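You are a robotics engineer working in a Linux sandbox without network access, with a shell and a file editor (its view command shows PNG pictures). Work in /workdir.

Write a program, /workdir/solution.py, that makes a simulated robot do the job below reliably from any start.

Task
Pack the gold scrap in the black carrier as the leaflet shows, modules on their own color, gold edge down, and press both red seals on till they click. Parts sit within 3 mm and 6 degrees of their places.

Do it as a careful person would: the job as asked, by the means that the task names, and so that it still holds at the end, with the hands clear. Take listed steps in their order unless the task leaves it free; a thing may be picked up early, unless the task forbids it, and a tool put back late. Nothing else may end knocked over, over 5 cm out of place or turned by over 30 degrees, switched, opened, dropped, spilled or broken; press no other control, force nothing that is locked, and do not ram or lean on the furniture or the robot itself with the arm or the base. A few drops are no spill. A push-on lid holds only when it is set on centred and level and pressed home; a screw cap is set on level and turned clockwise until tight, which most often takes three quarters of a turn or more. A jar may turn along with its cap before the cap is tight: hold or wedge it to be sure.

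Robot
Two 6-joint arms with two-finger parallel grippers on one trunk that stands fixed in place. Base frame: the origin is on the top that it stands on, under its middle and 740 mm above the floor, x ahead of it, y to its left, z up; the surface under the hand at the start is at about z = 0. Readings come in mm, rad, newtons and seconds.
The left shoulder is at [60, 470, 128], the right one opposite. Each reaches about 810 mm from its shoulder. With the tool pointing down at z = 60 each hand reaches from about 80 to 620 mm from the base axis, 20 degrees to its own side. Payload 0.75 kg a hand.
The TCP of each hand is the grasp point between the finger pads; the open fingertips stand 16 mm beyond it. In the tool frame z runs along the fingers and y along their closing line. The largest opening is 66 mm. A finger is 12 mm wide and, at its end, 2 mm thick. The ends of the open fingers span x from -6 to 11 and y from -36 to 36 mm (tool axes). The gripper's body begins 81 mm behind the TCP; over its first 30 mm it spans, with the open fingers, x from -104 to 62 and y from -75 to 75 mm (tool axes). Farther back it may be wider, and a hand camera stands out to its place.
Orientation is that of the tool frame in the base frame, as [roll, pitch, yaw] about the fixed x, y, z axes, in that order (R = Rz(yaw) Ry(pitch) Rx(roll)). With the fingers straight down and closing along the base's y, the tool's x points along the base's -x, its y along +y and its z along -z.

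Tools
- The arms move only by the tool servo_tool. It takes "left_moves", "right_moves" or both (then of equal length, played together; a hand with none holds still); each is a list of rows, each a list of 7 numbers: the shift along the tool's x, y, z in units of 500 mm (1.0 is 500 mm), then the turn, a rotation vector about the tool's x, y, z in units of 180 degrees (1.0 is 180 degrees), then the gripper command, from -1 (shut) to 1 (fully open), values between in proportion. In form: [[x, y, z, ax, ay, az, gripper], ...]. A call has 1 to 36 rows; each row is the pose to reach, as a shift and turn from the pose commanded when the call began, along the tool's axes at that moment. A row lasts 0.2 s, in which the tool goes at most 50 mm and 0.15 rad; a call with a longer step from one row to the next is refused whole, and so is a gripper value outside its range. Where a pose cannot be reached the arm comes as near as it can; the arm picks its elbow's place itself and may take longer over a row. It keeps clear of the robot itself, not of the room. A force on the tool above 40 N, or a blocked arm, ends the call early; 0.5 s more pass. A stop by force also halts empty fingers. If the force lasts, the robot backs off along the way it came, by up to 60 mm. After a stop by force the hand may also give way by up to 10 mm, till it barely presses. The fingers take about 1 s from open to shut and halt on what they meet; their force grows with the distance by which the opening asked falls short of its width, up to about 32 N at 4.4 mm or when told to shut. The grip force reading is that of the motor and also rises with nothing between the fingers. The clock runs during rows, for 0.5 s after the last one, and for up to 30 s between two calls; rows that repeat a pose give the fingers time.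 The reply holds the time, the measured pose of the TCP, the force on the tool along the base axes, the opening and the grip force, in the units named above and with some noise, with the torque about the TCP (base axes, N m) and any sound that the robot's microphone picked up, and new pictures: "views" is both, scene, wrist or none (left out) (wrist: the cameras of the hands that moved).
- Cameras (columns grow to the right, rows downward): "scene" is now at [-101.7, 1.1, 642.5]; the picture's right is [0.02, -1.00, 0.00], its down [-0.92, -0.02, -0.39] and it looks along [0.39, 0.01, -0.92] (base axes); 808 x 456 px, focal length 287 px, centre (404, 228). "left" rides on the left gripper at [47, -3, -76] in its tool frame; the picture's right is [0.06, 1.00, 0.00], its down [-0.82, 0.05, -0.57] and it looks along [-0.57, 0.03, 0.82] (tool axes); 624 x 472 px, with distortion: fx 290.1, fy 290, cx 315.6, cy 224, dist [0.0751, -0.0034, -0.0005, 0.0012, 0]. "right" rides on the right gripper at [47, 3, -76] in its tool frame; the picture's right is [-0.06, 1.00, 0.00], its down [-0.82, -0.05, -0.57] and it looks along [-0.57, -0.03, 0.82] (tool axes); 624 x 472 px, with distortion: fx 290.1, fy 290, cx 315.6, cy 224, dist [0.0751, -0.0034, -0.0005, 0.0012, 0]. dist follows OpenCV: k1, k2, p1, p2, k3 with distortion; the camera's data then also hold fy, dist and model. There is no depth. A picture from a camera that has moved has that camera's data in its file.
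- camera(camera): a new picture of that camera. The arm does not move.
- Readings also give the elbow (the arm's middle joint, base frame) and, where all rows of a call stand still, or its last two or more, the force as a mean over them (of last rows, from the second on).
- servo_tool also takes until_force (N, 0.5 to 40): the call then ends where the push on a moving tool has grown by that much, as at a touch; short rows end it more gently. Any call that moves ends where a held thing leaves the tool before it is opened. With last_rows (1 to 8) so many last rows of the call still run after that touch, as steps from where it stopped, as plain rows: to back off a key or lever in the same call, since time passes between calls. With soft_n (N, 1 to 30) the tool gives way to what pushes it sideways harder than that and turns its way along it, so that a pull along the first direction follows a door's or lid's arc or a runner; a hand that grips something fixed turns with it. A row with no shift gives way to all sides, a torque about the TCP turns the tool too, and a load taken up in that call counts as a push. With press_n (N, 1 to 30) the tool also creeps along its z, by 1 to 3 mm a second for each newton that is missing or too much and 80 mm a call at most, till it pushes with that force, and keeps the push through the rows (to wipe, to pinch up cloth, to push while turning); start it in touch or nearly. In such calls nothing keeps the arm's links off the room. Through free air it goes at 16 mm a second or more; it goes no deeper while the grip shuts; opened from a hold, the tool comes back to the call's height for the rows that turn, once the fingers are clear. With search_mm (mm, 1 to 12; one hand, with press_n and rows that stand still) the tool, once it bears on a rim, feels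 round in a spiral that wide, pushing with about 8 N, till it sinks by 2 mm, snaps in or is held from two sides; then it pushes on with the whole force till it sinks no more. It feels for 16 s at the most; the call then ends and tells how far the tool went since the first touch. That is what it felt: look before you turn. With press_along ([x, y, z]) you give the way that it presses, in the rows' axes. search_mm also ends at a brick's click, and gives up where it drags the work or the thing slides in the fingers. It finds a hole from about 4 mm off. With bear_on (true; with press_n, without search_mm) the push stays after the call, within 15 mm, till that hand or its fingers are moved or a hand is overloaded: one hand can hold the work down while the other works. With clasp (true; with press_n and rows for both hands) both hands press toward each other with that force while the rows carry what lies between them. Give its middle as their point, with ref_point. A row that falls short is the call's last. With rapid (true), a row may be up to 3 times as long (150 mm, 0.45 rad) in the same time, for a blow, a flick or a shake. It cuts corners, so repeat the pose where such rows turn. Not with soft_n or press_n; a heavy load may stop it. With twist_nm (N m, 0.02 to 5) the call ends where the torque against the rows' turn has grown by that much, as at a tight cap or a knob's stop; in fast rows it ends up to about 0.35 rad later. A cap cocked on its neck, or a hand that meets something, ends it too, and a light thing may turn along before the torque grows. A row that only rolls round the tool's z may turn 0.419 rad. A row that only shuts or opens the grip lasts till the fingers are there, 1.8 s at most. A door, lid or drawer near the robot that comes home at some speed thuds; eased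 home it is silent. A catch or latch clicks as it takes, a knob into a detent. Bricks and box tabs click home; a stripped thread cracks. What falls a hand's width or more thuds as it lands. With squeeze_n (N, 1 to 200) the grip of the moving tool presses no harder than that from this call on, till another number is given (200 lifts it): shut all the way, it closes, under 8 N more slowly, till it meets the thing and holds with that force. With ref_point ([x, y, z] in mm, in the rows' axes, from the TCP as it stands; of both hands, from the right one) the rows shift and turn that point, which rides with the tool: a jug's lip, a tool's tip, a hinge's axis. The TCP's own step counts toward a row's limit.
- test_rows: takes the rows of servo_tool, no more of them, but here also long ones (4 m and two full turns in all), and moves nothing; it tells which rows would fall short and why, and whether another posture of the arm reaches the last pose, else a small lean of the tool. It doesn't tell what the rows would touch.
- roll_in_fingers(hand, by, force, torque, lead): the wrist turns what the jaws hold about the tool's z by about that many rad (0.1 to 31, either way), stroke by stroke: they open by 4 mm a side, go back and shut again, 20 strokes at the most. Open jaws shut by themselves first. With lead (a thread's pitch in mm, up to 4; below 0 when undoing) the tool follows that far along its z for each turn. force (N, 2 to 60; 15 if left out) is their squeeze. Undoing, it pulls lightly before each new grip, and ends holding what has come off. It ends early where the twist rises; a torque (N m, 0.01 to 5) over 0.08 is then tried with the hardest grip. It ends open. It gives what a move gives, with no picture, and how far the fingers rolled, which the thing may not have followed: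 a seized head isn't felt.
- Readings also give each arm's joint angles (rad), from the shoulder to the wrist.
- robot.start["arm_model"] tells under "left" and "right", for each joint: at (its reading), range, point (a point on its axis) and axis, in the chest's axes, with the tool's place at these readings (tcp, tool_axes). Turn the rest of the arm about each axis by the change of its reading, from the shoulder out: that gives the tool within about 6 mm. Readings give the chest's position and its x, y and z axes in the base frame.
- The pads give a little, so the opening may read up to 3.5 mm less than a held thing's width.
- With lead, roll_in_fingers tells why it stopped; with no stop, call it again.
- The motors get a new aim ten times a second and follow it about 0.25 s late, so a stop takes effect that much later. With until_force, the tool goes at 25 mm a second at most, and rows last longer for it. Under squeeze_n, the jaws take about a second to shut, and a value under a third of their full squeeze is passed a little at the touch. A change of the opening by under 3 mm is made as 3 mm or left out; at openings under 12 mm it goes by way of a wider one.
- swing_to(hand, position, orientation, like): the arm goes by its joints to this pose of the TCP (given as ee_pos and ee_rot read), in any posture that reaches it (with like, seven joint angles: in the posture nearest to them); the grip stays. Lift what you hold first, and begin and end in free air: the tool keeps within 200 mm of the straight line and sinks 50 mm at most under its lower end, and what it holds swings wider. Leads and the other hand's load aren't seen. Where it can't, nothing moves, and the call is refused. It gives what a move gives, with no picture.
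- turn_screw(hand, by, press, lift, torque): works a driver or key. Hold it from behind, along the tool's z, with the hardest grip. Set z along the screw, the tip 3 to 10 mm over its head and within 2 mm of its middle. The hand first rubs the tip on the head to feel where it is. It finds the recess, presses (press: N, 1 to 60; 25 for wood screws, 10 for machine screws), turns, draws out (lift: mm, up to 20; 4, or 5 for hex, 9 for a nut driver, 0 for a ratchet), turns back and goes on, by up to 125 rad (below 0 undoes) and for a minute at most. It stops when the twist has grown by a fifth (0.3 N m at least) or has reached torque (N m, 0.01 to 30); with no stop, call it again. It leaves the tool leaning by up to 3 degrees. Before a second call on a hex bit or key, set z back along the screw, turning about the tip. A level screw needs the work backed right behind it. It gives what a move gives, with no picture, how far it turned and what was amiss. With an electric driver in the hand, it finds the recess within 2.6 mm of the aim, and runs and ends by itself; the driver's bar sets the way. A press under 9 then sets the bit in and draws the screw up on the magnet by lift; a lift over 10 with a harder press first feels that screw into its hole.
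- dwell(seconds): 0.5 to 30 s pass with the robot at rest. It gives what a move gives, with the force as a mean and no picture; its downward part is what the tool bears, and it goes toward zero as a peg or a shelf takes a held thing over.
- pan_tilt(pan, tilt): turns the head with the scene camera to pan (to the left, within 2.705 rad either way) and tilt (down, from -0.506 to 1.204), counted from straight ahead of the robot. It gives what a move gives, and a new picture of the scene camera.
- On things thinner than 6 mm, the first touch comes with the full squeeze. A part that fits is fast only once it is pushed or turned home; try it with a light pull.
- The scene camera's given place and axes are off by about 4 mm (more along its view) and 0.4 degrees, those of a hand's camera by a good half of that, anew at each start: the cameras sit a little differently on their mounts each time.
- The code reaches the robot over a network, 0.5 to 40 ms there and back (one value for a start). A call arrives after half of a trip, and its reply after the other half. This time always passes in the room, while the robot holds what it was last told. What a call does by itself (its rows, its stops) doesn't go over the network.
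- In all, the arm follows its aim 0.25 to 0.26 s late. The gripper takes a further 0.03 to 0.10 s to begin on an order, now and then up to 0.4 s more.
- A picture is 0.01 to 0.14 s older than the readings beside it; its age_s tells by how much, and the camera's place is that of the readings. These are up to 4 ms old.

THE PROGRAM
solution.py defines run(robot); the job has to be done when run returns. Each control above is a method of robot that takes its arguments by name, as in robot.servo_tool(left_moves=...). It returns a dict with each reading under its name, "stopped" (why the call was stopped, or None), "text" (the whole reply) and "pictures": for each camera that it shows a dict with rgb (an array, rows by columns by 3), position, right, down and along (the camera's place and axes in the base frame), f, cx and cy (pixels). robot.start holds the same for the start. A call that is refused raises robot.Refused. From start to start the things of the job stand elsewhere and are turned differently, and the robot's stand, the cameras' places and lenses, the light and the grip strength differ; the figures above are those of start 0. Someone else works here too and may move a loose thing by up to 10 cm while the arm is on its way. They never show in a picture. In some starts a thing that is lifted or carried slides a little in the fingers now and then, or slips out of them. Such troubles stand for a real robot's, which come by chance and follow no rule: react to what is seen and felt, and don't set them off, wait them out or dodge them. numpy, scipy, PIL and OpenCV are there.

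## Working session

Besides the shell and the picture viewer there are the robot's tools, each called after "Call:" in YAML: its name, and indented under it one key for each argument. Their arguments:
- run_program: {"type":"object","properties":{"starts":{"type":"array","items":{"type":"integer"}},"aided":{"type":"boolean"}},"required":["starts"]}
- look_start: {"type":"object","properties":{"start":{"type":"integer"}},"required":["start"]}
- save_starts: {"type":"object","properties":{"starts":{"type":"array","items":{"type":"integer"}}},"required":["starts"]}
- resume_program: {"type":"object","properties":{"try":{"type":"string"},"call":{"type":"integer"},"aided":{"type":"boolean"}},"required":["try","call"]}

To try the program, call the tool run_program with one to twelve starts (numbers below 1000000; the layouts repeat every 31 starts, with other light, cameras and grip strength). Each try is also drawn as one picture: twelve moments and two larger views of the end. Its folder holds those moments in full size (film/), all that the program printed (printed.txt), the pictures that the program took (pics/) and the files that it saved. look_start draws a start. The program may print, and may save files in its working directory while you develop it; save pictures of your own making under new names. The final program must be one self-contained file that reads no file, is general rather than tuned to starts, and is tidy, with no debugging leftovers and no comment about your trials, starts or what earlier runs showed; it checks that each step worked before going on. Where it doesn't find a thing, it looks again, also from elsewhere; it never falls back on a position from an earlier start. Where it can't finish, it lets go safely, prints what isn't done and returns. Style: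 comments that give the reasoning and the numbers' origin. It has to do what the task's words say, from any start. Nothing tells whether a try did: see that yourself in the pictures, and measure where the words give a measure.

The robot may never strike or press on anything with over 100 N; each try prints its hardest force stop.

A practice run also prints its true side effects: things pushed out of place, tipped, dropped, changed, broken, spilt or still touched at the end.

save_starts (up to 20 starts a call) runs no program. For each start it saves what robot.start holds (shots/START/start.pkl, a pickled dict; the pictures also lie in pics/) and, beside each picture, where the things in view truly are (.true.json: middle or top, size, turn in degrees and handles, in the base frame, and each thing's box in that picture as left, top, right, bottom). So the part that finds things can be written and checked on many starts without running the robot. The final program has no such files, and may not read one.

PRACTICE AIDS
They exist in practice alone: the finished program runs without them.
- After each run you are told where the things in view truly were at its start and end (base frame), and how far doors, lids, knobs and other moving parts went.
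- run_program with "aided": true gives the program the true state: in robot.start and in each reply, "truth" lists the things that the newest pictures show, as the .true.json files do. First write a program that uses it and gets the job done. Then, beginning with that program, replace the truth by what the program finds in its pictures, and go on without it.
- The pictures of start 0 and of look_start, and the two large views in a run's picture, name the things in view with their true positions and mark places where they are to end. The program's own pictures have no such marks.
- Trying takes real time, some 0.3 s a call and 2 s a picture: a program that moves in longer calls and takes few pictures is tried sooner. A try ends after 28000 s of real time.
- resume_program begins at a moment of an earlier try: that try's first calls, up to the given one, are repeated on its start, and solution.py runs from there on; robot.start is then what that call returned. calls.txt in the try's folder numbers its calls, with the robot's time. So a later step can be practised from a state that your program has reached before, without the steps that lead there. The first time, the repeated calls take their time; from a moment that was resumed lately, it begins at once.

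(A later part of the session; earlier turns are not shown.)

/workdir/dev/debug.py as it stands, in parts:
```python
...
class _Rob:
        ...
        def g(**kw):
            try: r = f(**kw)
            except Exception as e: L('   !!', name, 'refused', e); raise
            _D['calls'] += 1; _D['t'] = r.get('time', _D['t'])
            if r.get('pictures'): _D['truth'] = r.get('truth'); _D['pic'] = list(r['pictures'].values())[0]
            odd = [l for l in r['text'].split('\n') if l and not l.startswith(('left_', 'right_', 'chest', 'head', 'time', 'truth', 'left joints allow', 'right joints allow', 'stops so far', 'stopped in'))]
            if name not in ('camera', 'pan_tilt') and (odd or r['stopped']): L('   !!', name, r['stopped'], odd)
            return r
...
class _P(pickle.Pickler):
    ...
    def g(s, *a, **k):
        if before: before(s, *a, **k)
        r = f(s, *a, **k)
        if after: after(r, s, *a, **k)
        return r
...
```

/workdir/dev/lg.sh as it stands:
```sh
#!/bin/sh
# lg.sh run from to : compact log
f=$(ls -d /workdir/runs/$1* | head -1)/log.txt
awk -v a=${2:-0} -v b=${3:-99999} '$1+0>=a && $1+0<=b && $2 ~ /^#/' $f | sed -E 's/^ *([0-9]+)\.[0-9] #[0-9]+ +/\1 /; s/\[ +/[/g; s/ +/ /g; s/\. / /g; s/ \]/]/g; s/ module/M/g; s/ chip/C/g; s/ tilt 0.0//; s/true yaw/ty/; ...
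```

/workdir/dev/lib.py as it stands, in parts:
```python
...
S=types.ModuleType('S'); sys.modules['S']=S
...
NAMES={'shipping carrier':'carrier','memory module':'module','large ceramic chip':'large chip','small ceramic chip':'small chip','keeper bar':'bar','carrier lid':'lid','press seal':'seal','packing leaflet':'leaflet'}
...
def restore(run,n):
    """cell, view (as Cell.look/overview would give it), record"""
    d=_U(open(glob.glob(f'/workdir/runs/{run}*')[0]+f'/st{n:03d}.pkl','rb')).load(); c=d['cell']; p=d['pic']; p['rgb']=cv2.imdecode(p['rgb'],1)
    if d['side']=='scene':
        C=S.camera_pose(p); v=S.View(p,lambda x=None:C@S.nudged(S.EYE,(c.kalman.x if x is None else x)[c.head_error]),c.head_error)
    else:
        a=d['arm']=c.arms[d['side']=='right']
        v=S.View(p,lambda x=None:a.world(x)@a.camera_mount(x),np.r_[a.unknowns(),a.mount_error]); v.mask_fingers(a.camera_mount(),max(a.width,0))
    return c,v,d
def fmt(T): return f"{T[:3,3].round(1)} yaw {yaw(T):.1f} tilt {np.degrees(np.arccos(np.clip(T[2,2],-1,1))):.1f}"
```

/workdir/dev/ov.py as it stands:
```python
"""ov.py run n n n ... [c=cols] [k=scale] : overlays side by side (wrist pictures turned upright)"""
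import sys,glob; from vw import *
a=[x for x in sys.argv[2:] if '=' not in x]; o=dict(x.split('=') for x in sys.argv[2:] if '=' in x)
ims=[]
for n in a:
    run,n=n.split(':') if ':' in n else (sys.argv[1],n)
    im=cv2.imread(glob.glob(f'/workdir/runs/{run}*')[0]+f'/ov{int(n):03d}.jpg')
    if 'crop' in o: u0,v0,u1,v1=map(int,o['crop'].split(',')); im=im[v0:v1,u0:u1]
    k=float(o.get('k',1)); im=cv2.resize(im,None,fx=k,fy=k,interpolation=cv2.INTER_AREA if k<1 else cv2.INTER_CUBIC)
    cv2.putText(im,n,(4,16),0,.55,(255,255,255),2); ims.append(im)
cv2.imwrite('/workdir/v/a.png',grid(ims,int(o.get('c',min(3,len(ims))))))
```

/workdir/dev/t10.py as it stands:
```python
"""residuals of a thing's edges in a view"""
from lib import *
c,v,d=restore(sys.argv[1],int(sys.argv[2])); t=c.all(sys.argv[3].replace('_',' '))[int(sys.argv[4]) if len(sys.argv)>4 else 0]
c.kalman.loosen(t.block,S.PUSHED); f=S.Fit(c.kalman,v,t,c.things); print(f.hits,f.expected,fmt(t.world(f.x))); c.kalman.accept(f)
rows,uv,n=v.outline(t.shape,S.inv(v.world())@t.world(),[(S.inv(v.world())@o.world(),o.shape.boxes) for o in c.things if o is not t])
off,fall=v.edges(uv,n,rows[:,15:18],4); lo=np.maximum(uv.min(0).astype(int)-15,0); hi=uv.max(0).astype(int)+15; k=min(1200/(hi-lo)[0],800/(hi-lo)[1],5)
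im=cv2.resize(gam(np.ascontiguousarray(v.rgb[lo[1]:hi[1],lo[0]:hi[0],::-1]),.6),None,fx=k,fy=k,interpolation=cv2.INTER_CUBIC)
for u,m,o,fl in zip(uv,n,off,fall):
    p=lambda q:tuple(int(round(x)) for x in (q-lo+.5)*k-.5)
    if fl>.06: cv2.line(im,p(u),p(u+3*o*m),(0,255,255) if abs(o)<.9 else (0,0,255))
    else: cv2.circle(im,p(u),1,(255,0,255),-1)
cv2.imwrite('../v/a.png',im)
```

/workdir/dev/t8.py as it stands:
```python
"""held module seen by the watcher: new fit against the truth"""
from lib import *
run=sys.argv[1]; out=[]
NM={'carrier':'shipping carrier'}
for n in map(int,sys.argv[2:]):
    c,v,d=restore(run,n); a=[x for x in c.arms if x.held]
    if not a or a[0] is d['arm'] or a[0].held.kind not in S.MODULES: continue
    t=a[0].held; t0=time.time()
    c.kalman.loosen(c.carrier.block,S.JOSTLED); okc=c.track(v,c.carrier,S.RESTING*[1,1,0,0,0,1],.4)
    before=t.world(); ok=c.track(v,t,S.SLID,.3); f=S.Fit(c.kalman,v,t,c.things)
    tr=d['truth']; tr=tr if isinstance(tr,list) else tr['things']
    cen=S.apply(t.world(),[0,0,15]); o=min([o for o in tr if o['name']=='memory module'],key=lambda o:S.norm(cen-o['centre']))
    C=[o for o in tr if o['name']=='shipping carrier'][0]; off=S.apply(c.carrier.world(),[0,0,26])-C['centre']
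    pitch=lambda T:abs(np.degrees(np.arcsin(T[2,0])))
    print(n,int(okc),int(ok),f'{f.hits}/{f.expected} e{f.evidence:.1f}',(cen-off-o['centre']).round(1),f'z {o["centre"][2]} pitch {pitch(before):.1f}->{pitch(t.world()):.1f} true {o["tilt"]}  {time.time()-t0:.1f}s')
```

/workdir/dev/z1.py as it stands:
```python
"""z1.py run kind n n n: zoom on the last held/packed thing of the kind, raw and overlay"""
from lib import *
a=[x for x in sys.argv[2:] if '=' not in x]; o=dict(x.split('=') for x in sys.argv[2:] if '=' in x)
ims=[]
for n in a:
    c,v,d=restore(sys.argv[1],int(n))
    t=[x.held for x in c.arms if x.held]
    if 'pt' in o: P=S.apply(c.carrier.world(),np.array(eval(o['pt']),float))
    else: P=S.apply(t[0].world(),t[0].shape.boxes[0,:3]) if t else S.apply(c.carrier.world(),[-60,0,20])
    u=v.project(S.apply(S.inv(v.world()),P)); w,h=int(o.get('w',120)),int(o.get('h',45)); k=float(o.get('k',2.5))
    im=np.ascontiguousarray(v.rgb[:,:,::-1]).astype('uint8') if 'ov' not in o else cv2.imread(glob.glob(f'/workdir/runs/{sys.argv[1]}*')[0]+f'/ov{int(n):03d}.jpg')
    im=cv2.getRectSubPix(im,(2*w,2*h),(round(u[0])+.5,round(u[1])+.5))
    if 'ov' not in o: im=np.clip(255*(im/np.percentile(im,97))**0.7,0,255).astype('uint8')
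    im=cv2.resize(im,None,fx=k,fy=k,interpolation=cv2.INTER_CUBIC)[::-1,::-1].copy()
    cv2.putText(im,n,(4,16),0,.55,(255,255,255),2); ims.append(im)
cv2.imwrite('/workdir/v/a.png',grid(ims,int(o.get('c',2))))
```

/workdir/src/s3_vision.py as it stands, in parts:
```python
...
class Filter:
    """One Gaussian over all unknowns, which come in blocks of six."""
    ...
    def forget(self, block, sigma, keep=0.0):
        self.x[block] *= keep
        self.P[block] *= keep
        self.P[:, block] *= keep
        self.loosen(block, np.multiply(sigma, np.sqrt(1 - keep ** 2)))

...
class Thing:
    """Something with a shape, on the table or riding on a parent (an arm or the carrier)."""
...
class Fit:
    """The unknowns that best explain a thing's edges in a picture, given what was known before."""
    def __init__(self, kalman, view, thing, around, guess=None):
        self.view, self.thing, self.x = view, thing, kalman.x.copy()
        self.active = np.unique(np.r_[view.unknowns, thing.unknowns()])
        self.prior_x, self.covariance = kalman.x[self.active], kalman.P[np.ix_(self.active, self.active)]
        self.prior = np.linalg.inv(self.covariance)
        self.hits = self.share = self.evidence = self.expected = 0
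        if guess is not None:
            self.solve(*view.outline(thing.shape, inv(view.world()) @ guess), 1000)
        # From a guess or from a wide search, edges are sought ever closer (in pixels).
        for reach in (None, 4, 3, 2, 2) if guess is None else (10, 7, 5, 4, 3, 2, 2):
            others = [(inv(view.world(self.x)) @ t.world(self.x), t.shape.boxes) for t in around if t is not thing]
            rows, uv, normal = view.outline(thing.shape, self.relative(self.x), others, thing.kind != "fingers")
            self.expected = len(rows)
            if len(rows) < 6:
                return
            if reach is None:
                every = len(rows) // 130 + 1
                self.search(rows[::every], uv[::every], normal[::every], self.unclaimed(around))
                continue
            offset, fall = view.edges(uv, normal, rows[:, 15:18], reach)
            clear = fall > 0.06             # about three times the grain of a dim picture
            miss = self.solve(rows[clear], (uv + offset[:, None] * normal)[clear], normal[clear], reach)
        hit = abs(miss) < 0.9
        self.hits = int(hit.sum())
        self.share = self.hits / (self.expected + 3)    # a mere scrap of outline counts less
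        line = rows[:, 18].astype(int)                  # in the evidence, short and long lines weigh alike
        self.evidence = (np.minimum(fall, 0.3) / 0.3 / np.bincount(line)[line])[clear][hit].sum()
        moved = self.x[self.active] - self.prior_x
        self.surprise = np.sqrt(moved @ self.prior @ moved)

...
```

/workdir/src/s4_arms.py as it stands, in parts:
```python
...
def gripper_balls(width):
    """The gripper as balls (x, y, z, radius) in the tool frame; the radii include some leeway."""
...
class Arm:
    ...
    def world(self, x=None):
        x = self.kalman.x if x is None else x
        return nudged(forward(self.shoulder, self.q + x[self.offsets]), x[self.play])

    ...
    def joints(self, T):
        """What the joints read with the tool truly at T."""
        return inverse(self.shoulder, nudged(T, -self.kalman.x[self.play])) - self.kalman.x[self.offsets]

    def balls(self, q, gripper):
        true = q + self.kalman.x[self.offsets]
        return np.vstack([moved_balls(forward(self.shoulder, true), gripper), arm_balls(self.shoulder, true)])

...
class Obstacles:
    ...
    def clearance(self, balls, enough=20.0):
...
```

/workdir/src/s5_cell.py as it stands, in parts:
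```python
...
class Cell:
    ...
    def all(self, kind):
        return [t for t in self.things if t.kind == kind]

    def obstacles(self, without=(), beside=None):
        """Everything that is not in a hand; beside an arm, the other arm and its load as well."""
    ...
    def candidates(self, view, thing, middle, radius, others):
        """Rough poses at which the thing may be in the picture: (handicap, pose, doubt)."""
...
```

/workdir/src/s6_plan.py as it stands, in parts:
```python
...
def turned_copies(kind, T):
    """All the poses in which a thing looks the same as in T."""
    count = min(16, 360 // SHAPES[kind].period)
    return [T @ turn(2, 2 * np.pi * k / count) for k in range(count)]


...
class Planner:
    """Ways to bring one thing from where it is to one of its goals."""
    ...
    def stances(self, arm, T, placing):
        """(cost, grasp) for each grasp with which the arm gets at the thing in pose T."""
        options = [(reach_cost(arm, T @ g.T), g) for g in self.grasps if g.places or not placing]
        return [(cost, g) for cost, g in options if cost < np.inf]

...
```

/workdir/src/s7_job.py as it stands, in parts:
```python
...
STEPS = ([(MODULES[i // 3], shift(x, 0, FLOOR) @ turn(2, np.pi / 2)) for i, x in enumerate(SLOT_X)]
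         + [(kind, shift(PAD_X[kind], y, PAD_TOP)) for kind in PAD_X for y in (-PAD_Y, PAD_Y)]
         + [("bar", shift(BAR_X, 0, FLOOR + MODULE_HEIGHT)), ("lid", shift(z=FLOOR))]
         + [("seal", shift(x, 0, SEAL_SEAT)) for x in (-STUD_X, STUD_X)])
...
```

Call:
run_program:
  starts: [13,4,1,8,21,25]
  aided: true

```text
start 13: the program ran to its end; ended at 690 s after 492 calls; force stops 0; side effects: none; picture: runs/016_start13/film.png
truly, at the start (base frame, mm): shipping carrier middle [211.0, -60.0, 26.0], turned -89.0 degrees; memory module middle [285.0, -331.0, 23.0], turned -90.0 degrees; memory module middle [285.0, -409.0, 23.0], turned -90.0 degrees; memory module middle [285.0, -357.0, 23.0], turned -90.0 degrees; memory module middle [285.0, -435.0, 23.0], turned -90.0 degrees; memory module middle [285.0, -305.0, 23.0], turned -90.0 degrees; memory module middle [285.0, -383.0, 23.0], turned -90.0 degrees; large ceramic chip middle [430.0, -270.0, 20.0], turned -90.0 degrees; large ceramic chip middle [431.0, -413.0, 20.0], turned -95.0 degrees; small ceramic chip middle [426.0, -347.0, 20.0], turned -94.0 degrees; small ceramic chip middle [430.0, -482.0, 20.0], turned -89.0 degrees; keeper bar middle [394.0, -127.0, 8.0], turned 52.0 degrees; carrier lid middle [312.0, 280.0, 37.0], turned 1.0 degrees; press seal middle [331.0, 3.0, 9.0], turned -110.0 degrees; press seal middle [579.0, -326.0, 9.0], turned -114.0 degrees
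truly, at the end (base frame, mm): shipping carrier middle [211.0, -60.0, 26.0], turned -89.0 degrees; memory module middle [208.0, 40.0, 23.0], turned -89.0 degrees; memory module middle [209.0, 0.0, 23.0], turned 92.0 degrees; memory module middle [209.0, 20.0, 23.0], turned 91.0 degrees; memory module middle [211.0, -60.0, 23.0], turned -89.0 degrees; memory module middle [210.0, -20.0, 23.0], turned 91.0 degrees; memory module middle [210.0, -40.0, 23.0], turned 91.0 degrees; large ceramic chip middle [175.0, -108.0, 18.0], turned 1.0 degrees; large ceramic chip middle [250.0, -107.0, 18.0], turned -179.0 degrees; small ceramic chip middle [176.0, -160.0, 18.0], turned 1.0 degrees; small ceramic chip middle [430.0, -482.0, 20.0], turned -89.0 degrees; keeper bar middle [394.0, -127.0, 8.0], turned 52.0 degrees; carrier lid middle [312.0, 280.0, 37.0], turned 1.0 degrees; press seal middle [331.0, 3.0, 9.0], turned -110.0 degrees; press seal middle [579.0, -326.0, 9.0], turned -114.0 degrees
the right hand does not settle where it should
the small chip does not go down into its place
no hand can bring the small chip to its place
no hand can bring the small chip to its place
no hand can bring the small chip to its place
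no hand can bring the small chip to its place
no hand can bring the small chip to its place
gave up on small chip

start 4: the program ran to its end; ended at 674 s after 334 calls; force stops 0; side effects: gl stick is still touched; picture: runs/016_start4/film.png
truly, at the start (base frame, mm): shipping carrier middle [204.0, 29.0, 26.0], turned -89.0 degrees; memory module middle [185.0, -231.0, 23.0], turned -90.0 degrees; memory module middle [185.0, -309.0, 23.0], turned -90.0 degrees; memory module middle [185.0, -257.0, 23.0], turned -90.0 degrees; memory module middle [185.0, -335.0, 23.0], turned -90.0 degrees; memory module middle [185.0, -205.0, 23.0], turned -90.0 degrees; memory module middle [185.0, -283.0, 23.0], turned -90.0 degrees; large ceramic chip middle [330.0, -170.0, 20.0], turned -90.0 degrees; large ceramic chip middle [330.0, -315.0, 20.0], turned -90.0 degrees; small ceramic chip middle [335.0, -245.0, 20.0], turned -107.0 degrees; small ceramic chip middle [331.0, -378.0, 20.0], turned -78.0 degrees; keeper bar middle [357.0, 54.0, 8.0], turned -75.0 degrees; carrier lid middle [381.0, 409.0, 37.0], turned 90.0 degrees; press seal middle [53.0, -140.0, 9.0], turned 151.0 degrees; press seal middle [275.0, -316.0, 9.0], turned 166.0 degrees; packing leaflet middle [502.0, -41.0, 133.0], turned -88.0 degrees
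truly, at the end (base frame, mm): shipping carrier middle [205.0, 29.0, 26.0], turned -90.0 degrees; memory module middle [204.0, 129.0, 23.0], turned -89.0 degrees; memory module middle [204.0, 89.0, 23.0], turned 90.0 degrees; memory module middle [204.0, 109.0, 23.0], turned -90.0 degrees; memory module middle [250.0, -520.0, 230.0], turned 74.0 degrees; memory module middle [204.0, 70.0, 23.0], turned -89.0 degrees; memory module middle [204.0, 49.0, 23.0], turned 91.0 degrees; large ceramic chip middle [330.0, -170.0, 20.0], turned -90.0 degrees; large ceramic chip middle [330.0, -315.0, 20.0], turned -90.0 degrees; small ceramic chip middle [335.0, -245.0, 20.0], turned -107.0 degrees; small ceramic chip middle [331.0, -378.0, 20.0], turned -78.0 degrees; keeper bar middle [357.0, 54.0, 8.0], turned -75.0 degrees; carrier lid middle [381.0, 409.0, 37.0], turned 90.0 degrees; press seal middle [53.0, -140.0, 9.0], turned 151.0 degrees; press seal middle [275.0, -316.0, 9.0], turned 166.0 degrees; dead circuit board middle [550.0, -540.0, 8.0], turned -85.0 degrees
the blue module does not go down into its place
the blue module does not go down into its place
the blue module does not go down into its place
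the blue module does not go down into its place
the blue module does not go down into its place
gave up on blue module

start 1: the program ran to its end; ended at 741 s after 417 calls; force stops 0; side effects: none; picture: runs/016_start1/film.png
truly, at the start (base frame, mm): shipping carrier middle [165.0, 169.0, 26.0], turned 171.0 degrees; memory module middle [235.0, -81.0, 23.0], turned -90.0 degrees; memory module middle [235.0, -159.0, 23.0], turned -90.0 degrees; memory module middle [235.0, -107.0, 23.0], turned -90.0 degrees; memory module middle [235.0, -185.0, 23.0], turned -90.0 degrees; memory module middle [235.0, -55.0, 23.0], turned -90.0 degrees; memory module middle [235.0, -133.0, 23.0], turned -90.0 degrees; large ceramic chip middle [382.0, -27.0, 20.0], turned -90.0 degrees; large ceramic chip middle [380.0, -165.0, 20.0], turned -90.0 degrees; small ceramic chip middle [378.0, -100.0, 20.0], turned -86.0 degrees; small ceramic chip middle [384.0, -228.0, 20.0], turned -82.0 degrees; keeper bar middle [383.0, 200.0, 8.0], turned -90.0 degrees; carrier lid middle [384.0, 552.0, 37.0], turned -26.0 degrees; press seal middle [275.0, 8.0, 9.0], turned -83.0 degrees; press seal middle [379.0, 84.0, 9.0], turned 77.0 degrees; packing leaflet middle [569.0, 170.0, 133.0], turned -90.0 degrees
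truly, at the end (base frame, mm): shipping carrier middle [164.0, 166.0, 26.0], turned 170.0 degrees; memory module middle [263.0, 149.0, 23.0], turned 170.0 degrees; memory module middle [223.0, 155.0, 23.0], turned -10.0 degrees; memory module middle [243.0, 152.0, 23.0], turned -10.0 degrees; memory module middle [164.0, 165.0, 23.0], turned -10.0 degrees; memory module middle [204.0, 159.0, 23.0], turned 171.0 degrees; memory module middle [184.0, 162.0, 23.0], turned -10.0 degrees; large ceramic chip middle [123.0, 211.0, 18.0], turned -10.0 degrees; large ceramic chip middle [110.0, 136.0, 18.0], turned -10.0 degrees; small ceramic chip middle [72.0, 221.0, 18.0], turned -10.0 degrees; small ceramic chip middle [384.0, -228.0, 20.0], turned -82.0 degrees; keeper bar middle [383.0, 200.0, 8.0], turned -90.0 degrees; carrier lid middle [384.0, 552.0, 37.0], turned -26.0 degrees; press seal middle [275.0, 8.0, 9.0], turned -83.0 degrees; press seal middle [379.0, 84.0, 9.0], turned 77.0 degrees
no hand can bring the small chip to its place
no hand can bring the small chip to its place
no hand can bring the small chip to its place
no hand can bring the small chip to its place
no hand can bring the small chip to its place
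gave up on small chip

start 8: the program ran to its end; ended at 697 s after 381 calls; force stops 0; side effects: none; picture: runs/016_start8/film.png
truly, at the start (base frame, mm): shipping carrier middle [197.0, 30.0, 26.0], turned -102.0 degrees; memory module middle [285.0, -231.0, 23.0], turned -90.0 degrees; memory module middle [285.0, -309.0, 23.0], turned -90.0 degrees; memory module middle [285.0, -257.0, 23.0], turned -90.0 degrees; memory module middle [285.0, -335.0, 23.0], turned -90.0 degrees; memory module middle [285.0, -205.0, 23.0], turned -90.0 degrees; memory module middle [285.0, -283.0, 23.0], turned -90.0 degrees; large ceramic chip middle [435.0, -172.0, 20.0], turned -94.0 degrees; large ceramic chip middle [425.0, -312.0, 20.0], turned -92.0 degrees; small ceramic chip middle [430.0, -245.0, 20.0], turned -90.0 degrees; small ceramic chip middle [436.0, -383.0, 20.0], turned -78.0 degrees; keeper bar middle [379.0, 119.0, 8.0], turned -76.0 degrees; carrier lid middle [330.0, 382.0, 37.0], turned -169.0 degrees; press seal middle [451.0, 4.0, 9.0], turned -109.0 degrees; press seal middle [633.0, -241.0, 9.0], turned -82.0 degrees; packing leaflet middle [619.0, 20.0, 133.0], turned -90.0 degrees
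truly, at the end (base frame, mm): shipping carrier middle [198.0, 28.0, 26.0], turned -102.0 degrees; memory module middle [220.0, 126.0, 23.0], turned -102.0 degrees; memory module middle [211.0, 87.0, 23.0], turned -102.0 degrees; memory module middle [215.0, 107.0, 23.0], turned -102.0 degrees; memory module middle [199.0, 29.0, 23.0], turned 78.0 degrees; memory module middle [206.0, 68.0, 23.0], turned -102.0 degrees; memory module middle [202.0, 49.0, 23.0], turned -102.0 degrees; large ceramic chip middle [150.0, -11.0, 18.0], turned -12.0 degrees; large ceramic chip middle [226.0, -26.0, 18.0], turned -12.0 degrees; small ceramic chip middle [430.0, -245.0, 20.0], turned -90.0 degrees; small ceramic chip middle [436.0, -383.0, 20.0], turned -78.0 degrees; keeper bar middle [379.0, 119.0, 8.0], turned -76.0 degrees; carrier lid middle [330.0, 382.0, 37.0], turned -169.0 degrees; press seal middle [451.0, 4.0, 9.0], turned -109.0 degrees; press seal middle [633.0, -241.0, 9.0], turned -82.0 degrees
no hand can bring the small chip to its place
no hand can bring the small chip to its place
no hand can bring the small chip to its place
no hand can bring the small chip to its place
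no hand can bring the small chip to its place
gave up on small chip

start 21: the program ran to its end; ended at 1872 s after 1008 calls; force stops 0; side effects: gl lid is still touched; picture: runs/016_start21/film.png
truly, at the start (base frame, mm): shipping carrier middle [173.0, 23.0, 26.0], turned -79.0 degrees; memory module middle [285.0, -231.0, 23.0], turned -90.0 degrees; memory module middle [285.0, -309.0, 23.0], turned -90.0 degrees; memory module middle [285.0, -257.0, 23.0], turned -90.0 degrees; memory module middle [285.0, -335.0, 23.0], turned -90.0 degrees; memory module middle [285.0, -205.0, 23.0], turned -90.0 degrees; memory module middle [285.0, -283.0, 23.0], turned -90.0 degrees; large ceramic chip middle [430.0, -170.0, 20.0], turned -90.0 degrees; large ceramic chip middle [433.0, -319.0, 20.0], turned -95.0 degrees; small ceramic chip middle [430.0, -260.0, 19.0], turned -84.0 degrees; small ceramic chip middle [445.0, -384.0, 19.0], turned -91.0 degrees; keeper bar middle [372.0, 158.0, 8.0], turned -47.0 degrees; carrier lid middle [333.0, 337.0, 37.0], turned 177.0 degrees; press seal middle [452.0, 22.0, 9.0], turned 140.0 degrees; press seal middle [490.0, -103.0, 9.0], turned -155.0 degrees; packing leaflet middle [619.0, 20.0, 133.0], turned -90.0 degrees
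truly, at the end (base frame, mm): shipping carrier middle [169.0, 16.0, 26.0], turned -80.0 degrees; memory module middle [153.0, 116.0, 23.0], turned -80.0 degrees; memory module middle [159.0, 76.0, 23.0], turned -80.0 degrees; memory module middle [155.0, 95.0, 23.0], turned -80.0 degrees; memory module middle [169.0, 16.0, 23.0], turned -80.0 degrees; memory module middle [162.0, 56.0, 23.0], turned -81.0 degrees; memory module middle [166.0, 36.0, 23.0], turned 100.0 degrees; large ceramic chip middle [141.0, -37.0, 18.0], turned -80.0 degrees; large ceramic chip middle [215.0, -24.0, 18.0], turned -170.0 degrees; small ceramic chip middle [150.0, -88.0, 18.0], turned 100.0 degrees; small ceramic chip middle [223.0, -76.0, 18.0], turned -170.0 degrees; keeper bar middle [161.0, 65.0, 46.0], turned -80.0 degrees; carrier lid middle [237.0, 527.0, 218.0], turned -164.0 degrees; press seal middle [452.0, 22.0, 9.0], turned 140.0 degrees; press seal middle [490.0, -103.0, 9.0], turned -155.0 degrees
the large chip does not go down into its place
the right hand does not settle where it should
the small chip does not go down into its place
the small chip does not go down into its place
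the right hand does not settle where it should
the small chip does not go down into its place
the right hand does not settle where it should
the right hand does not settle where it should
the right hand does not settle where it should
the small chip does not go down into its place
the carrier is not where it was
the carrier is not where it was
the carrier is not where it was
the carrier is not where it was
the carrier is not where it was
gave up on lid

start 25: the program ran to its end; ended at 236 s after 146 calls; force stops 0; side effects: gl stick is still touched; picture: runs/016_start25/film.png
truly, at the start (base frame, mm): shipping carrier middle [282.0, -104.0, 26.0], turned 171.0 degrees; memory module middle [285.0, -331.0, 23.0], turned -90.0 degrees; memory module middle [285.0, -409.0, 23.0], turned -90.0 degrees; memory module middle [285.0, -357.0, 23.0], turned -90.0 degrees; memory module middle [285.0, -435.0, 23.0], turned -90.0 degrees; memory module middle [285.0, -305.0, 23.0], turned -90.0 degrees; memory module middle [285.0, -383.0, 23.0], turned -90.0 degrees; large ceramic chip middle [428.0, -278.0, 20.0], turned -83.0 degrees; large ceramic chip middle [431.0, -420.0, 20.0], turned -93.0 degrees; small ceramic chip middle [435.0, -363.0, 17.0], turned -86.0 degrees; small ceramic chip middle [420.0, -481.0, 20.0], turned -95.0 degrees; keeper bar middle [225.0, 72.0, 8.0], turned -5.0 degrees; carrier lid middle [226.0, 269.0, 37.0], turned -179.0 degrees; press seal middle [450.0, 92.0, 9.0], turned -78.0 degrees; press seal middle [504.0, -270.0, 9.0], turned -147.0 degrees
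truly, at the end (base frame, mm): shipping carrier middle [282.0, -104.0, 26.0], turned 171.0 degrees; memory module middle [246.0, -519.0, 233.0], turned 74.0 degrees; memory module middle [285.0, -409.0, 23.0], turned -90.0 degrees; memory module middle [285.0, -357.0, 23.0], turned -90.0 degrees; memory module middle [285.0, -435.0, 23.0], turned -90.0 degrees; memory module middle [285.0, -305.0, 23.0], turned -90.0 degrees; memory module middle [285.0, -383.0, 23.0], turned -90.0 degrees; large ceramic chip middle [428.0, -278.0, 20.0], turned -83.0 degrees; large ceramic chip middle [431.0, -420.0, 20.0], turned -93.0 degrees; small ceramic chip middle [435.0, -363.0, 17.0], turned -86.0 degrees; small ceramic chip middle [420.0, -481.0, 20.0], turned -95.0 degrees; keeper bar middle [225.0, 72.0, 8.0], turned -5.0 degrees; carrier lid middle [226.0, 269.0, 37.0], turned -179.0 degrees; press seal middle [450.0, 92.0, 9.0], turned -78.0 degrees; press seal middle [504.0, -270.0, 9.0], turned -147.0 degrees
the right arm was stopped: stopped in row 6 (right hand): the held thing left the tool; the commanded pose is now the measured one
the green module has slipped out
the green module does not go down into its place
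the green module does not go down into its place
the green module does not go down into its place
the green module does not go down into its place
gave up on green module
```

```bash
cd /workdir/dev; for r in 016_start13 016_start1/ 016_start8; do echo == $r; grep -n "TROUBLE" ../runs/$r/log.txt | head -4; ls ../runs/$r/st*.pkl | tail -1; done; cat > t15.py <<'E'
from lib import *
import sys,glob
for run in ('016_start13','016_start1/','016_start8'):
    n=len(glob.glob(f'/workdir/runs/{run}/st*.pkl'))
    c,v,d=restore(run.rstrip('/')+('' if run[-1]!='/' else '/../016_start1'),n) if False else restore(run[:-1]+'/' if run[-1]=='/' else run,n)
    print(run,[ (t.kind,fmt(t.world()),t.packed) for t in c.things if 'small' in t.kind])
    th=[t for t in c.all('small chip') if not t.packed]
    k=sum(t.packed for t in c.all('small chip'))
    seat=S.STEPS[8+k][1]
    for t in th:
        p=S.Planner(c,t); goals=S.turned_copies(t.kind,c.carrier.world()@seat)
        for arm in c.arms:
            st=p.stances(arm,t.world(),True)
            print(arm.side,'pick',len(st),[round(p.obstacles.clearance(arm.balls(arm.joints(t.world()@g.T),S.gripper_balls(g.opening))),1) for _,g in st][:40])
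            st=p.stances(arm,goals[0],True)
            print(arm.side,'place',len(st),[round(p.obstacles.clearance(arm.balls(arm.joints(goals[0]@g.T),S.gripper_balls(g.opening))),1) for _,g in st][:40])
E
sed -i "s#glob.glob(f'/workdir/runs/{run}\*')\[0\]#sorted(glob.glob(f'/workdir/runs/{run}*'))[0]#" lib.py; python3 t15.py 2>&1 | sed 's/np.float64//g; s/[()]//g' | cut -c1-330
```

```text
== 016_start13
437: 405.3 #265 TROUBLE the right hand does not settle where it should
798: 618.6 #445 TROUBLE the small chip does not go down into its place
886: 668.5 #486 TROUBLE no hand can bring the small chip to its place
889: 668.5 #486 TROUBLE no hand can bring the small chip to its place
../runs/016_start13/st232.pkl
== 016_start1/
621: 713.7 #410 TROUBLE no hand can bring the small chip to its place
624: 713.7 #410 TROUBLE no hand can bring the small chip to its place
627: 713.7 #410 TROUBLE no hand can bring the small chip to its place
630: 713.7 #410 TROUBLE no hand can bring the small chip to its place
../runs/016_start1//st154.pkl
== 016_start8
544: 674.2 #375 TROUBLE no hand can bring the small chip to its place
547: 674.2 #375 TROUBLE no hand can bring the small chip to its place
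550: 674.2 #375 TROUBLE no hand can bring the small chip to its place
553: 674.2 #375 TROUBLE no hand can bring the small chip to its place
../runs/016_start8/st131.pkl
016_start13 ['small chip', '[ 175.9 -162.1   13.3] yaw 90.5 tilt 1.1', False, 'small chip', '[ 438.9 -419.5    0. ] yaw -4.7 tilt 0.0', False]
left pick 6 [3.2, 2.3, -1.9, 1.5, 2.3, 3.3]
left place 6 [1.3, 2.0, 3.0, 3.0, 2.0, -1.4]
right pick 36 [1.2, 1.6, 2.1, 2.7, 3.5, 3.9, 2.6, 1.5, -2.8, -0.8, -0.5, -0.5, -0.4, -0.1, -0.5, -0.5, -0.5, -1.3, 1.2, 1.5, 2.6, 3.9, 3.5, 2.7, 2.1, 1.6, 1.2, -1.3, -0.5, -0.5, -0.5, -0.1, -0.4, -0.5, -0.5, -0.8]
right place 36 [1.4, 2.0, 3.0, 3.6, 4.2, 3.3, 2.7, 2.0, 1.5, -1.1, -1.1, -1.1, -0.4, 0.1, -0.4, -1.1, -1.1, -1.1, 1.5, 2.0, 2.7, 3.3, 4.2, 3.6, 3.0, 2.0, -2.3, -1.1, -1.1, -1.1, -0.4, 0.1, -0.4, -1.1, -1.1, -1.1]
left pick 0 []
left place 6 [1.3, 2.0, 3.0, 3.0, 2.0, -1.4]
right pick 32 [-1.5, -2.0, -1.4, -2.0, -1.5, -1.4, -1.4, -1.4, -1.4, -1.5, -2.0, -1.4, -2.0, -1.5, -1.4, -1.4, -1.4, -1.4, -1.5, -2.0, -1.4, -2.0, -1.5, -1.4, -1.4, -1.5, -2.0, -1.4, -2.0, -1.5, -1.4, -1.4]
right place 36 [1.4, 2.0, 3.0, 3.6, 4.2, 3.3, 2.7, 2.0, 1.5, -1.1, -1.1, -1.1, -0.4, 0.1, -0.4, -1.1, -1.1, -1.1, 1.5, 2.0, 2.7, 3.3, 4.2, 3.6, 3.0, 2.0, -2.3, -1.1, -1.1, -1.1, -0.4, 0.1, -0.4, -1.1, -1.1, -1.1]
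Traceback most recent call last:
  File "/workdir/dev/t15.py", line 5, in <module>
    c,v,d=restorerun.rstrip'/'+'' if run[-1]!='/' else '/../016_start1',n if False else restorerun[:-1]+'/' if run[-1]=='/' else run,n
                                                                                              ~~~~~~~^^^^^^^^^^^^^^^^^^^^^^^^^^^^^^^^^^^^^^^^^
  File "/workdir/dev/lib.py", line 28, in restore
    d=_Uopensortedglob.globf'/workdir/runs/{run}*'[0]+f'/st{n:03d}.pkl','rb'.load; c=d['cell']; p=d['pic']; p['rgb']=cv2.imdecodep['rgb'],1
         ~~~~^^^^^^^^^^^^^^^^^^^^^^^^^^^^^^^^^^^^^^^^^^^^^^^^^^^^^^^^^^^^^^^^^^^^^^
NotADirectoryError: [Errno 20] Not a directory: '/workdir/runs/016_start1/calls.txt/st154.pkl'
```

```bash
cd /workdir/dev; sed -i "s#sorted(glob.glob(f'/workdir/runs/{run}\*'))\[0\]#f'/workdir/runs/{run}'#" lib.py; sed -i 's#f=$(ls -d /workdir/runs/$1\* | head -1)/log.txt#f=/workdir/runs/$1/log.txt#' lg.sh; grep -n glob ov.py z1.py t10.py t8.py; for r in 016_start13 016_start1 016_start8 016_start21; do echo == $r; W=170 ./lg.sh $r 0 90 | grep -E "smallC|largeC|hunt" | head -12; done
```

```text
ov.py:2:import sys,glob; from vw import *
ov.py:7:    im=cv2.imread(glob.glob(f'/workdir/runs/{run}*')[0]+f'/ov{int(n):03d}.jpg')
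z1.py:11:    im=np.ascontiguousarray(v.rgb[:,:,::-1]).astype('uint8') if 'ov' not in o else cv2.imread(glob.glob(f'/workdir/runs/{sys.argv[1]}*')[0]+f'/ov{int(n):03d}.jpg')
== 016_start13
4 ok largeC0 98/108e6.7s0.2 98/108e6.7s0.2 [429.6 -414.2 16] yaw -4.8 ERR [-1.4 -1.2 -0] ty -95.0 tilt 0
4 ok largeC1 38/51e4.6s3.2 0/5e0.0s0.0 97/108e6.7s0.2 97/108e6.7s0.2 [428.6 -271.1 16] yaw -0.6 ERR [-1.4 -1.1 -0] ty -90.0 tilt 0
36 hunt smallC? [429.05 -341.55 16]
40 ok smallC0 53/80e5.3s3.6 51/80e5.1s2.8 75/80e7.4s0.5 75/80e7.4s0.5 [427.1 -347.7 16] yaw -4.9 ERR [1.1 -0.7 -0] ty -94.0 tilt 0
40 hunt smallC? [429.05 -341.55 16]
44 ok smallC1 56/80e5.7s2.5 54/80e5.5s3.6 56/80e5.5s4.3 12/12e0.8s0.2 [439.4 -419.5 0] yaw -4.5 ERR [9.4 62.5 -16] ty -89.0 tilt 0
== 016_start1
5 ok largeC0 108/108e7.4s0.8 108/108e7.4s0.8 [380.3 -27.9 16] yaw -1.2 ERR [-1.7 -0.9 0] ty -90.0 tilt 0
5 ok largeC1 38/38e4.6s2.0 34/34e3.0s2.5 108/108e7.4s0.4 108/108e7.4s0.4 [378.9 -165.7 16] yaw -0.4 ERR [-1.1 -0.7 -0] ty -90.0 tilt 0
36 hunt smallC? [382.14 -95.45 16]
41 ok smallC0 22/45e2.7s1.1 15/31e2.5s1.5 74/80e6.8s1.3 74/80e6.8s1.3 [381.2 -97.4 16] yaw 4.1 ERR [3.2 2.6 -0] ty -86.0 tilt 0
41 hunt smallC? [382.14 -95.45 16]
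45 ok smallC1 35/56e3.2s2.9 41/80e3.3s4.3 35/80e2.9s3.1 68/78e6.7s2.1 [383.4 -231.9 0.1] yaw 7.5 ERR [-0.6 -3.9 -15.9] ty -82.0 tilt 0
== 016_start8
5 ok largeC0 98/108e6.1s0.8 98/108e6.1s0.8 [427.7 -164 16] yaw -3.5 ERR [-7.3 8 -0] ty -94.0 tilt 0
5 ok largeC1 40/44e3.4s1.6 40/45e3.9s2.5 102/108e6.3s0.3 102/108e6.3s0.3 [416.8 -303.3 16] yaw -1.1 ERR [-8.2 8.7 -0] ty -92.0 tilt 0
36 hunt smallC? [426.91 -236.23 16]
41 ok smallC0 14/30e2.8s0.6 44/80e3.6s4.6 2/11e0.6s1.8 56/65e6.5s1.9 [432.9 -381.3 0] yaw 11.5 ERR [-3.1 1.7 -16] ty -78.0 tilt 0
41 hunt smallC? [426.91 -236.23 16]
45 FAIL smallC? 15/41e2.2s1.1 16/42e2.3s2.2 0/0e0.0s0.0 15/43e2.7s1.9 [0 0 0.] yaw 0.0 ERR [-430 245 -16.] ty -90.0 tilt 0
49 FAIL smallC? 16/39e2.0s0.8 10/28e2.0s0.6 43/80e3.5s4.4 12/24e1.0s2.0 [0 0 0.] yaw 0.0 ERR [-430 245 -16.] ty -90.0 tilt 0
53 ok smallC1 68/80e6.6s3.6 63/80e6.2s3.4 62/80e6.1s3.4 68/80e6.6s1.1 [422.2 -228 0] yaw 0.8 ERR [-7.8 17 -16] ty -90.0 tilt 0
== 016_start21
5 ok largeC0 95/108e6.3s0.7 95/108e6.3s0.7 [428.4 -321.6 16] yaw -3.3 ERR [-4.6 -2.6 -0] ty -95.0 tilt 0
5 ok largeC1 0/0e0.0s0.0 33/35e3.7s2.7 108/108e7.0s0.4 108/108e7.0s0.4 [425.3 -172.9 16] yaw 0.0 ERR [-4.7 -2.9 0] ty -90.0 tilt 0
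38 hunt smallC? [425.99 -246.25 16]
43 ok smallC0 58/80e5.2s0.9 43/80e4.4s1.1 80/80e7.4s0.2 80/80e7.4s0.2 [426.4 -261.4 12.9] yaw 4.4 tilt 37.2 ERR [-3.5 -3.8 -2.9] ty -84.0 tilt 37
43 hunt smallC? [425.99 -246.25 16]
46 FAIL smallC? 21/38e1.9s1.1 51/80e3.8s3.8 42/80e2.9s4.1 46/80e3.8s3.3 [0 0 0.] yaw 0.0 ERR [-430 260 -15.] ty -84.0 tilt 37
50 ok smallC1 40/80e3.4s2.7 39/80e3.5s3.5 33/80e2.6s3.0 59/80e6.0s0.7 [438.1 -390.6 10.3] yaw 87.7 tilt 39.2 ERR [-4.4 -6.9 -5.6] ty -91.0 tilt 40
```

```bash
cd /workdir/dev; sed -i "s#glob.glob(f'/workdir/runs/{run}\*')\[0\]#f'/workdir/runs/{run}'#" ov.py; sed -i "s#glob.glob(f'/workdir/runs/{sys.argv\[1\]}\*')\[0\]#f'/workdir/runs/{sys.argv[1]}'#" z1.py; cat ov.py z1.py; for r in 016_start13 016_start1 016_start8; do ./lg.sh $r 36 54 | grep look | tr '\n' ' '; echo; done
```

```text
"""ov.py run n n n ... [c=cols] [k=scale] : overlays side by side (wrist pictures turned upright)"""
import sys,glob; from vw import *
a=[x for x in sys.argv[2:] if '=' not in x]; o=dict(x.split('=') for x in sys.argv[2:] if '=' in x)
ims=[]
for n in a:
    run,n=n.split(':') if ':' in n else (sys.argv[1],n)
    im=cv2.imread(f'/workdir/runs/{run}'+f'/ov{int(n):03d}.jpg')
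    if 'crop' in o: u0,v0,u1,v1=map(int,o['crop'].split(',')); im=im[v0:v1,u0:u1]
    k=float(o.get('k',1)); im=cv2.resize(im,None,fx=k,fy=k,interpolation=cv2.INTER_AREA if k<1 else cv2.INTER_CUBIC)
    cv2.putText(im,n,(4,16),0,.55,(255,255,255),2); ims.append(im)
cv2.imwrite('/workdir/v/a.png',grid(ims,int(o.get('c',min(3,len(ims))))))
"""z1.py run kind n n n: zoom on the last held/packed thing of the kind, raw and overlay"""
from lib import *
a=[x for x in sys.argv[2:] if '=' not in x]; o=dict(x.split('=') for x in sys.argv[2:] if '=' in x)
ims=[]
for n in a:
    c,v,d=restore(sys.argv[1],int(n))
    t=[x.held for x in c.arms if x.held]
    if 'pt' in o: P=S.apply(c.carrier.world(),np.array(eval(o['pt']),float))
    else: P=S.apply(t[0].world(),t[0].shape.boxes[0,:3]) if t else S.apply(c.carrier.world(),[-60,0,20])
    u=v.project(S.apply(S.inv(v.world()),P)); w,h=int(o.get('w',120)),int(o.get('h',45)); k=float(o.get('k',2.5))
    im=np.ascontiguousarray(v.rgb[:,:,::-1]).astype('uint8') if 'ov' not in o else cv2.imread(f'/workdir/runs/{sys.argv[1]}'+f'/ov{int(n):03d}.jpg')
    im=cv2.getRectSubPix(im,(2*w,2*h),(round(u[0])+.5,round(u[1])+.5))
    if 'ov' not in o: im=np.clip(255*(im/np.percentile(im,97))**0.7,0,255).astype('uint8')
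    im=cv2.resize(im,None,fx=k,fy=k,interpolation=cv2.INTER_CUBIC)[::-1,::-1].copy()
    cv2.putText(im,n,(4,16),0,.55,(255,255,255),2); ims.append(im)
cv2.imwrite('/workdir/v/a.png',grid(ims,int(o.get('c',2))))
36 look 6 right 40 look 7 right 44 look 8 right 50 look 9 right 
36 look 6 right 41 look 7 right 45 look 8 right 49 look 9 right 
36 look 6 right 41 look 7 right 45 look 8 right 49 look 9 right 53 look 10 right 
```

```bash
cd /workdir/dev; python3 ov.py 016_start13 8 016_start1:8 016_start8:7 016_start8:10 c=2 k=0.85; cat > t16.py <<'E'
from lib import *
import sys
c,v,d=restore(sys.argv[1],int(sys.argv[2])); kind=sys.argv[3].replace('_',' ')
for o in d['truth'] if isinstance(d['truth'],list) else d['truth']['things']:
    if NAMES.get(o['name'])==kind: print('true',o['centre'],o['yaw'],o['tilt'])
th=S.Thing(c.kalman,kind,S.EYE); others=c.things
mid=v.world()[:3,3]+v.world()[:3,2]*260; mid[2]=0
for h,T,doubt in c.candidates(v,th,mid,220,others):
    tr=S.Filter(c.kalman); tr.forget(th.block,doubt); th.base=T
    f=S.Fit(tr,v,th,c.things); print(h,fmt(T),'->',fmt(th.world(f.x)),f.hits,f.expected,round(f.share,2),round(f.evidence,1),round(getattr(f,'surprise',0),1))
E
python3 t16.py 016_start1 8 small_chip | head -20;  python3 t16.py 016_start8 7 small_chip | head -20
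```

```text
true [378.0, -100.0, 20.0] -86.0 0
true [384.0, -228.0, 20.0] -82.0 0
0.0 [ 387.  -228.1   16. ] yaw 10.0 tilt 0.0 -> [ 385.6 -229.5   15.9] yaw 8.4 tilt 0.0 57 77 0.71 5.9 2.0
0.08 [ 381.7 -234.1    0. ] yaw 10.0 tilt 0.0 -> [ 383.4 -231.9    0.1] yaw 7.5 tilt 0.0 68 78 0.84 6.7 2.1
0.08 [ 384.5 -221.8   13. ] yaw 5.0 tilt 35.0 -> [ 384.7 -229.4    9.3] yaw 7.5 tilt 1.6 65 78 0.8 6.5 3.3
0.08 [ 382.2 -229.1   13. ] yaw 90.0 tilt 35.0 -> [ 383.5 -232.     6.6] yaw 98.7 tilt 4.5 67 78 0.83 6.7 3.2
0.08 [ 387.  -232.6   13. ] yaw -165.0 tilt 35.0 -> [ 384.1 -232.7    6.4] yaw -170.5 tilt 6.3 65 78 0.8 6.5 2.9
0.08 [ 392.8 -227.2   13. ] yaw -65.0 tilt 35.0 -> [ 385.5 -230.4    9. ] yaw -81.5 tilt 1.4 68 78 0.84 6.7 3.6
0.0 [ 388.  -159.7   16. ] yaw 0.0 tilt 0.0 -> [ 386.5 -160.9   16. ] yaw -0.3 tilt 0.0 35 56 0.59 3.2 0.6
0.08 [ 384.6 -171.2    0. ] yaw 0.0 tilt 0.0 -> [ 384.6 -171.2    0. ] yaw 0.0 tilt 0.0 0 0 0 0 0
0.08 [ 386.2 -166.4   13. ] yaw -15.0 tilt 35.0 -> [ 390.5 -157.9   27.2] yaw -1.4 tilt 13.6 39 80 0.47 3.1 3.8
0.08 [ 384.  -160.3   13. ] yaw 90.0 tilt 35.0 -> [ 376.  -160.1   13.9] yaw 87.1 tilt 25.4 14 35 0.37 2.3 1.7
0.08 [ 387.2 -163.2   13. ] yaw -175.0 tilt 35.0 -> [ 386.4 -170.2   14.4] yaw -178.2 tilt 18.2 17 38 0.41 2.5 1.9
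0.08 [ 383.4 -170.    13. ] yaw -90.0 tilt 35.0 -> [ 390.3 -169.1   11.4] yaw -88.9 tilt 28.7 10 27 0.33 2.0 1.4
0.0 [390.4 -30.6  16. ] yaw 0.0 tilt 0.0 -> [389.1 -29.5  16. ] yaw -0.0 tilt 0.0 36 56 0.61 3.2 0.6
0.08 [376.4 -14.4   0. ] yaw 0.0 tilt 0.0 -> [376.4 -14.4   0. ] yaw 0.0 tilt 0.0 0 0 0 0 0
0.08 [390.2 -26.1  13. ] yaw 0.0 tilt 35.0 -> [389.9 -20.7  16. ] yaw -3.4 tilt 22.3 17 39 0.4 2.4 1.6
0.08 [386.5 -30.2  13. ] yaw 95.0 tilt 35.0 -> [392.4 -35.   27.1] yaw 91.8 tilt 9.9 40 80 0.48 3.1 3.6
0.08 [390.6 -24.   13. ] yaw -175.0 tilt 35.0 -> [393.2 -34.8  27.9] yaw -178.6 tilt 8.0 41 80 0.49 3.3 4.1
0.08 [396.6 -28.8  13. ] yaw -90.0 tilt 35.0 -> [392.  -32.6  21.6] yaw -91.9 tilt 6.4 37 80 0.45 3.0 3.1
true [430.0, -245.0, 20.0] -90.0 0
true [436.0, -383.0, 20.0] -78.0 0
0.0 [ 436.4 -376.5   16. ] yaw 10.0 tilt 0.0 -> [ 434.9 -378.    15.9] yaw 12.4 tilt 0.0 43 65 0.63 5.3 2.2
0.08 [ 431.4 -383.3    0. ] yaw 10.0 tilt 0.0 -> [ 433.  -381.3    0. ] yaw 11.5 tilt 0.0 56 65 0.82 6.5 1.9
0.08 [ 433.9 -369.4   13. ] yaw 5.0 tilt 35.0 -> [ 430.4 -375.3    3.4] yaw 7.6 tilt 31.5 54 72 0.72 5.7 2.3
0.08 [ 430.7 -377.7   13. ] yaw 90.0 tilt 35.0 -> [ 432.  -381.7    4.1] yaw 101.4 tilt 5.3 55 65 0.81 6.4 3.3
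0.08 [ 435.5 -381.2   13. ] yaw -165.0 tilt 35.0 -> [ 432.8 -382.3    4.2] yaw -168.1 tilt 5.3 55 65 0.81 6.4 3.2
0.08 [ 434.6 -375.4   13. ] yaw -60.0 tilt 35.0 -> [ 433.7 -379.8    7.1] yaw -77.8 tilt 0.8 55 65 0.81 6.4 3.7
0.0 [ 430.1 -310.1   16. ] yaw 0.0 tilt 0.0 -> [ 428.8 -309.    16. ] yaw -1.5 tilt 0.0 26 56 0.44 2.7 0.5
0.08 [ 414.6 -312.4    0. ] yaw 0.0 tilt 0.0 -> [ 414.6 -312.4    0. ] yaw 0.0 tilt 0.0 0 0 0 0 0
0.08 [ 429.1 -306.6   13. ] yaw -15.0 tilt 35.0 -> [ 429.7 -300.8   17.5] yaw -1.6 tilt 5.1 31 80 0.37 2.8 3.1
0.08 [ 425.2 -310.2   13. ] yaw 80.0 tilt 35.0 -> [ 424.5 -308.6   11.9] yaw 87.1 tilt 34.8 11 25 0.39 2.7 0.8
0.08 [ 429.7 -305.1   13. ] yaw 180.0 tilt 35.0 -> [ 428.4 -311.2   14.2] yaw -180.0 tilt 19.5 17 40 0.4 2.5 1.7
0.08 [ 425.5 -310.1   13. ] yaw -90.0 tilt 35.0 -> [ 432.3 -309.9   11.5] yaw -90.7 tilt 28.6 10 27 0.33 2.0 1.4
0.0 [ 440.6 -159.6   16. ] yaw -5.0 tilt 0.0 -> [ 438.8 -160.8   16. ] yaw -4.0 tilt 0.0 26 58 0.43 2.8 0.6
0.08 [ 426.1 -152.5    0. ] yaw -5.0 tilt 0.0 -> [ 426.1 -152.5    0. ] yaw -5.0 tilt 0.0 0 0 0 0 0
0.08 [ 439.4 -155.    13. ] yaw -10.0 tilt 35.0 -> [ 438.9 -157.3   14.6] yaw -13.3 tilt 28.4 12 34 0.32 2.1 0.8
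0.08 [ 425.8 -158.8   13. ] yaw 105.0 tilt 35.0 -> [ 421.4 -162.9   11.5] yaw 129.1 tilt 54.4 6 30 0.18 1.1 2.9
0.08 [ 439.6 -162.2   13. ] yaw 180.0 tilt 35.0 -> [ 441.4 -168.7   23.6] yaw 179.1 tilt 31.5 35 74 0.45 3.4 2.3
0.08 [ 434.8 -167.7   13. ] yaw -100.0 tilt 35.0 -> [ 441.8 -173.8   27.2] yaw -93.2 tilt 1.7 42 80 0.51 3.5 4.4
```

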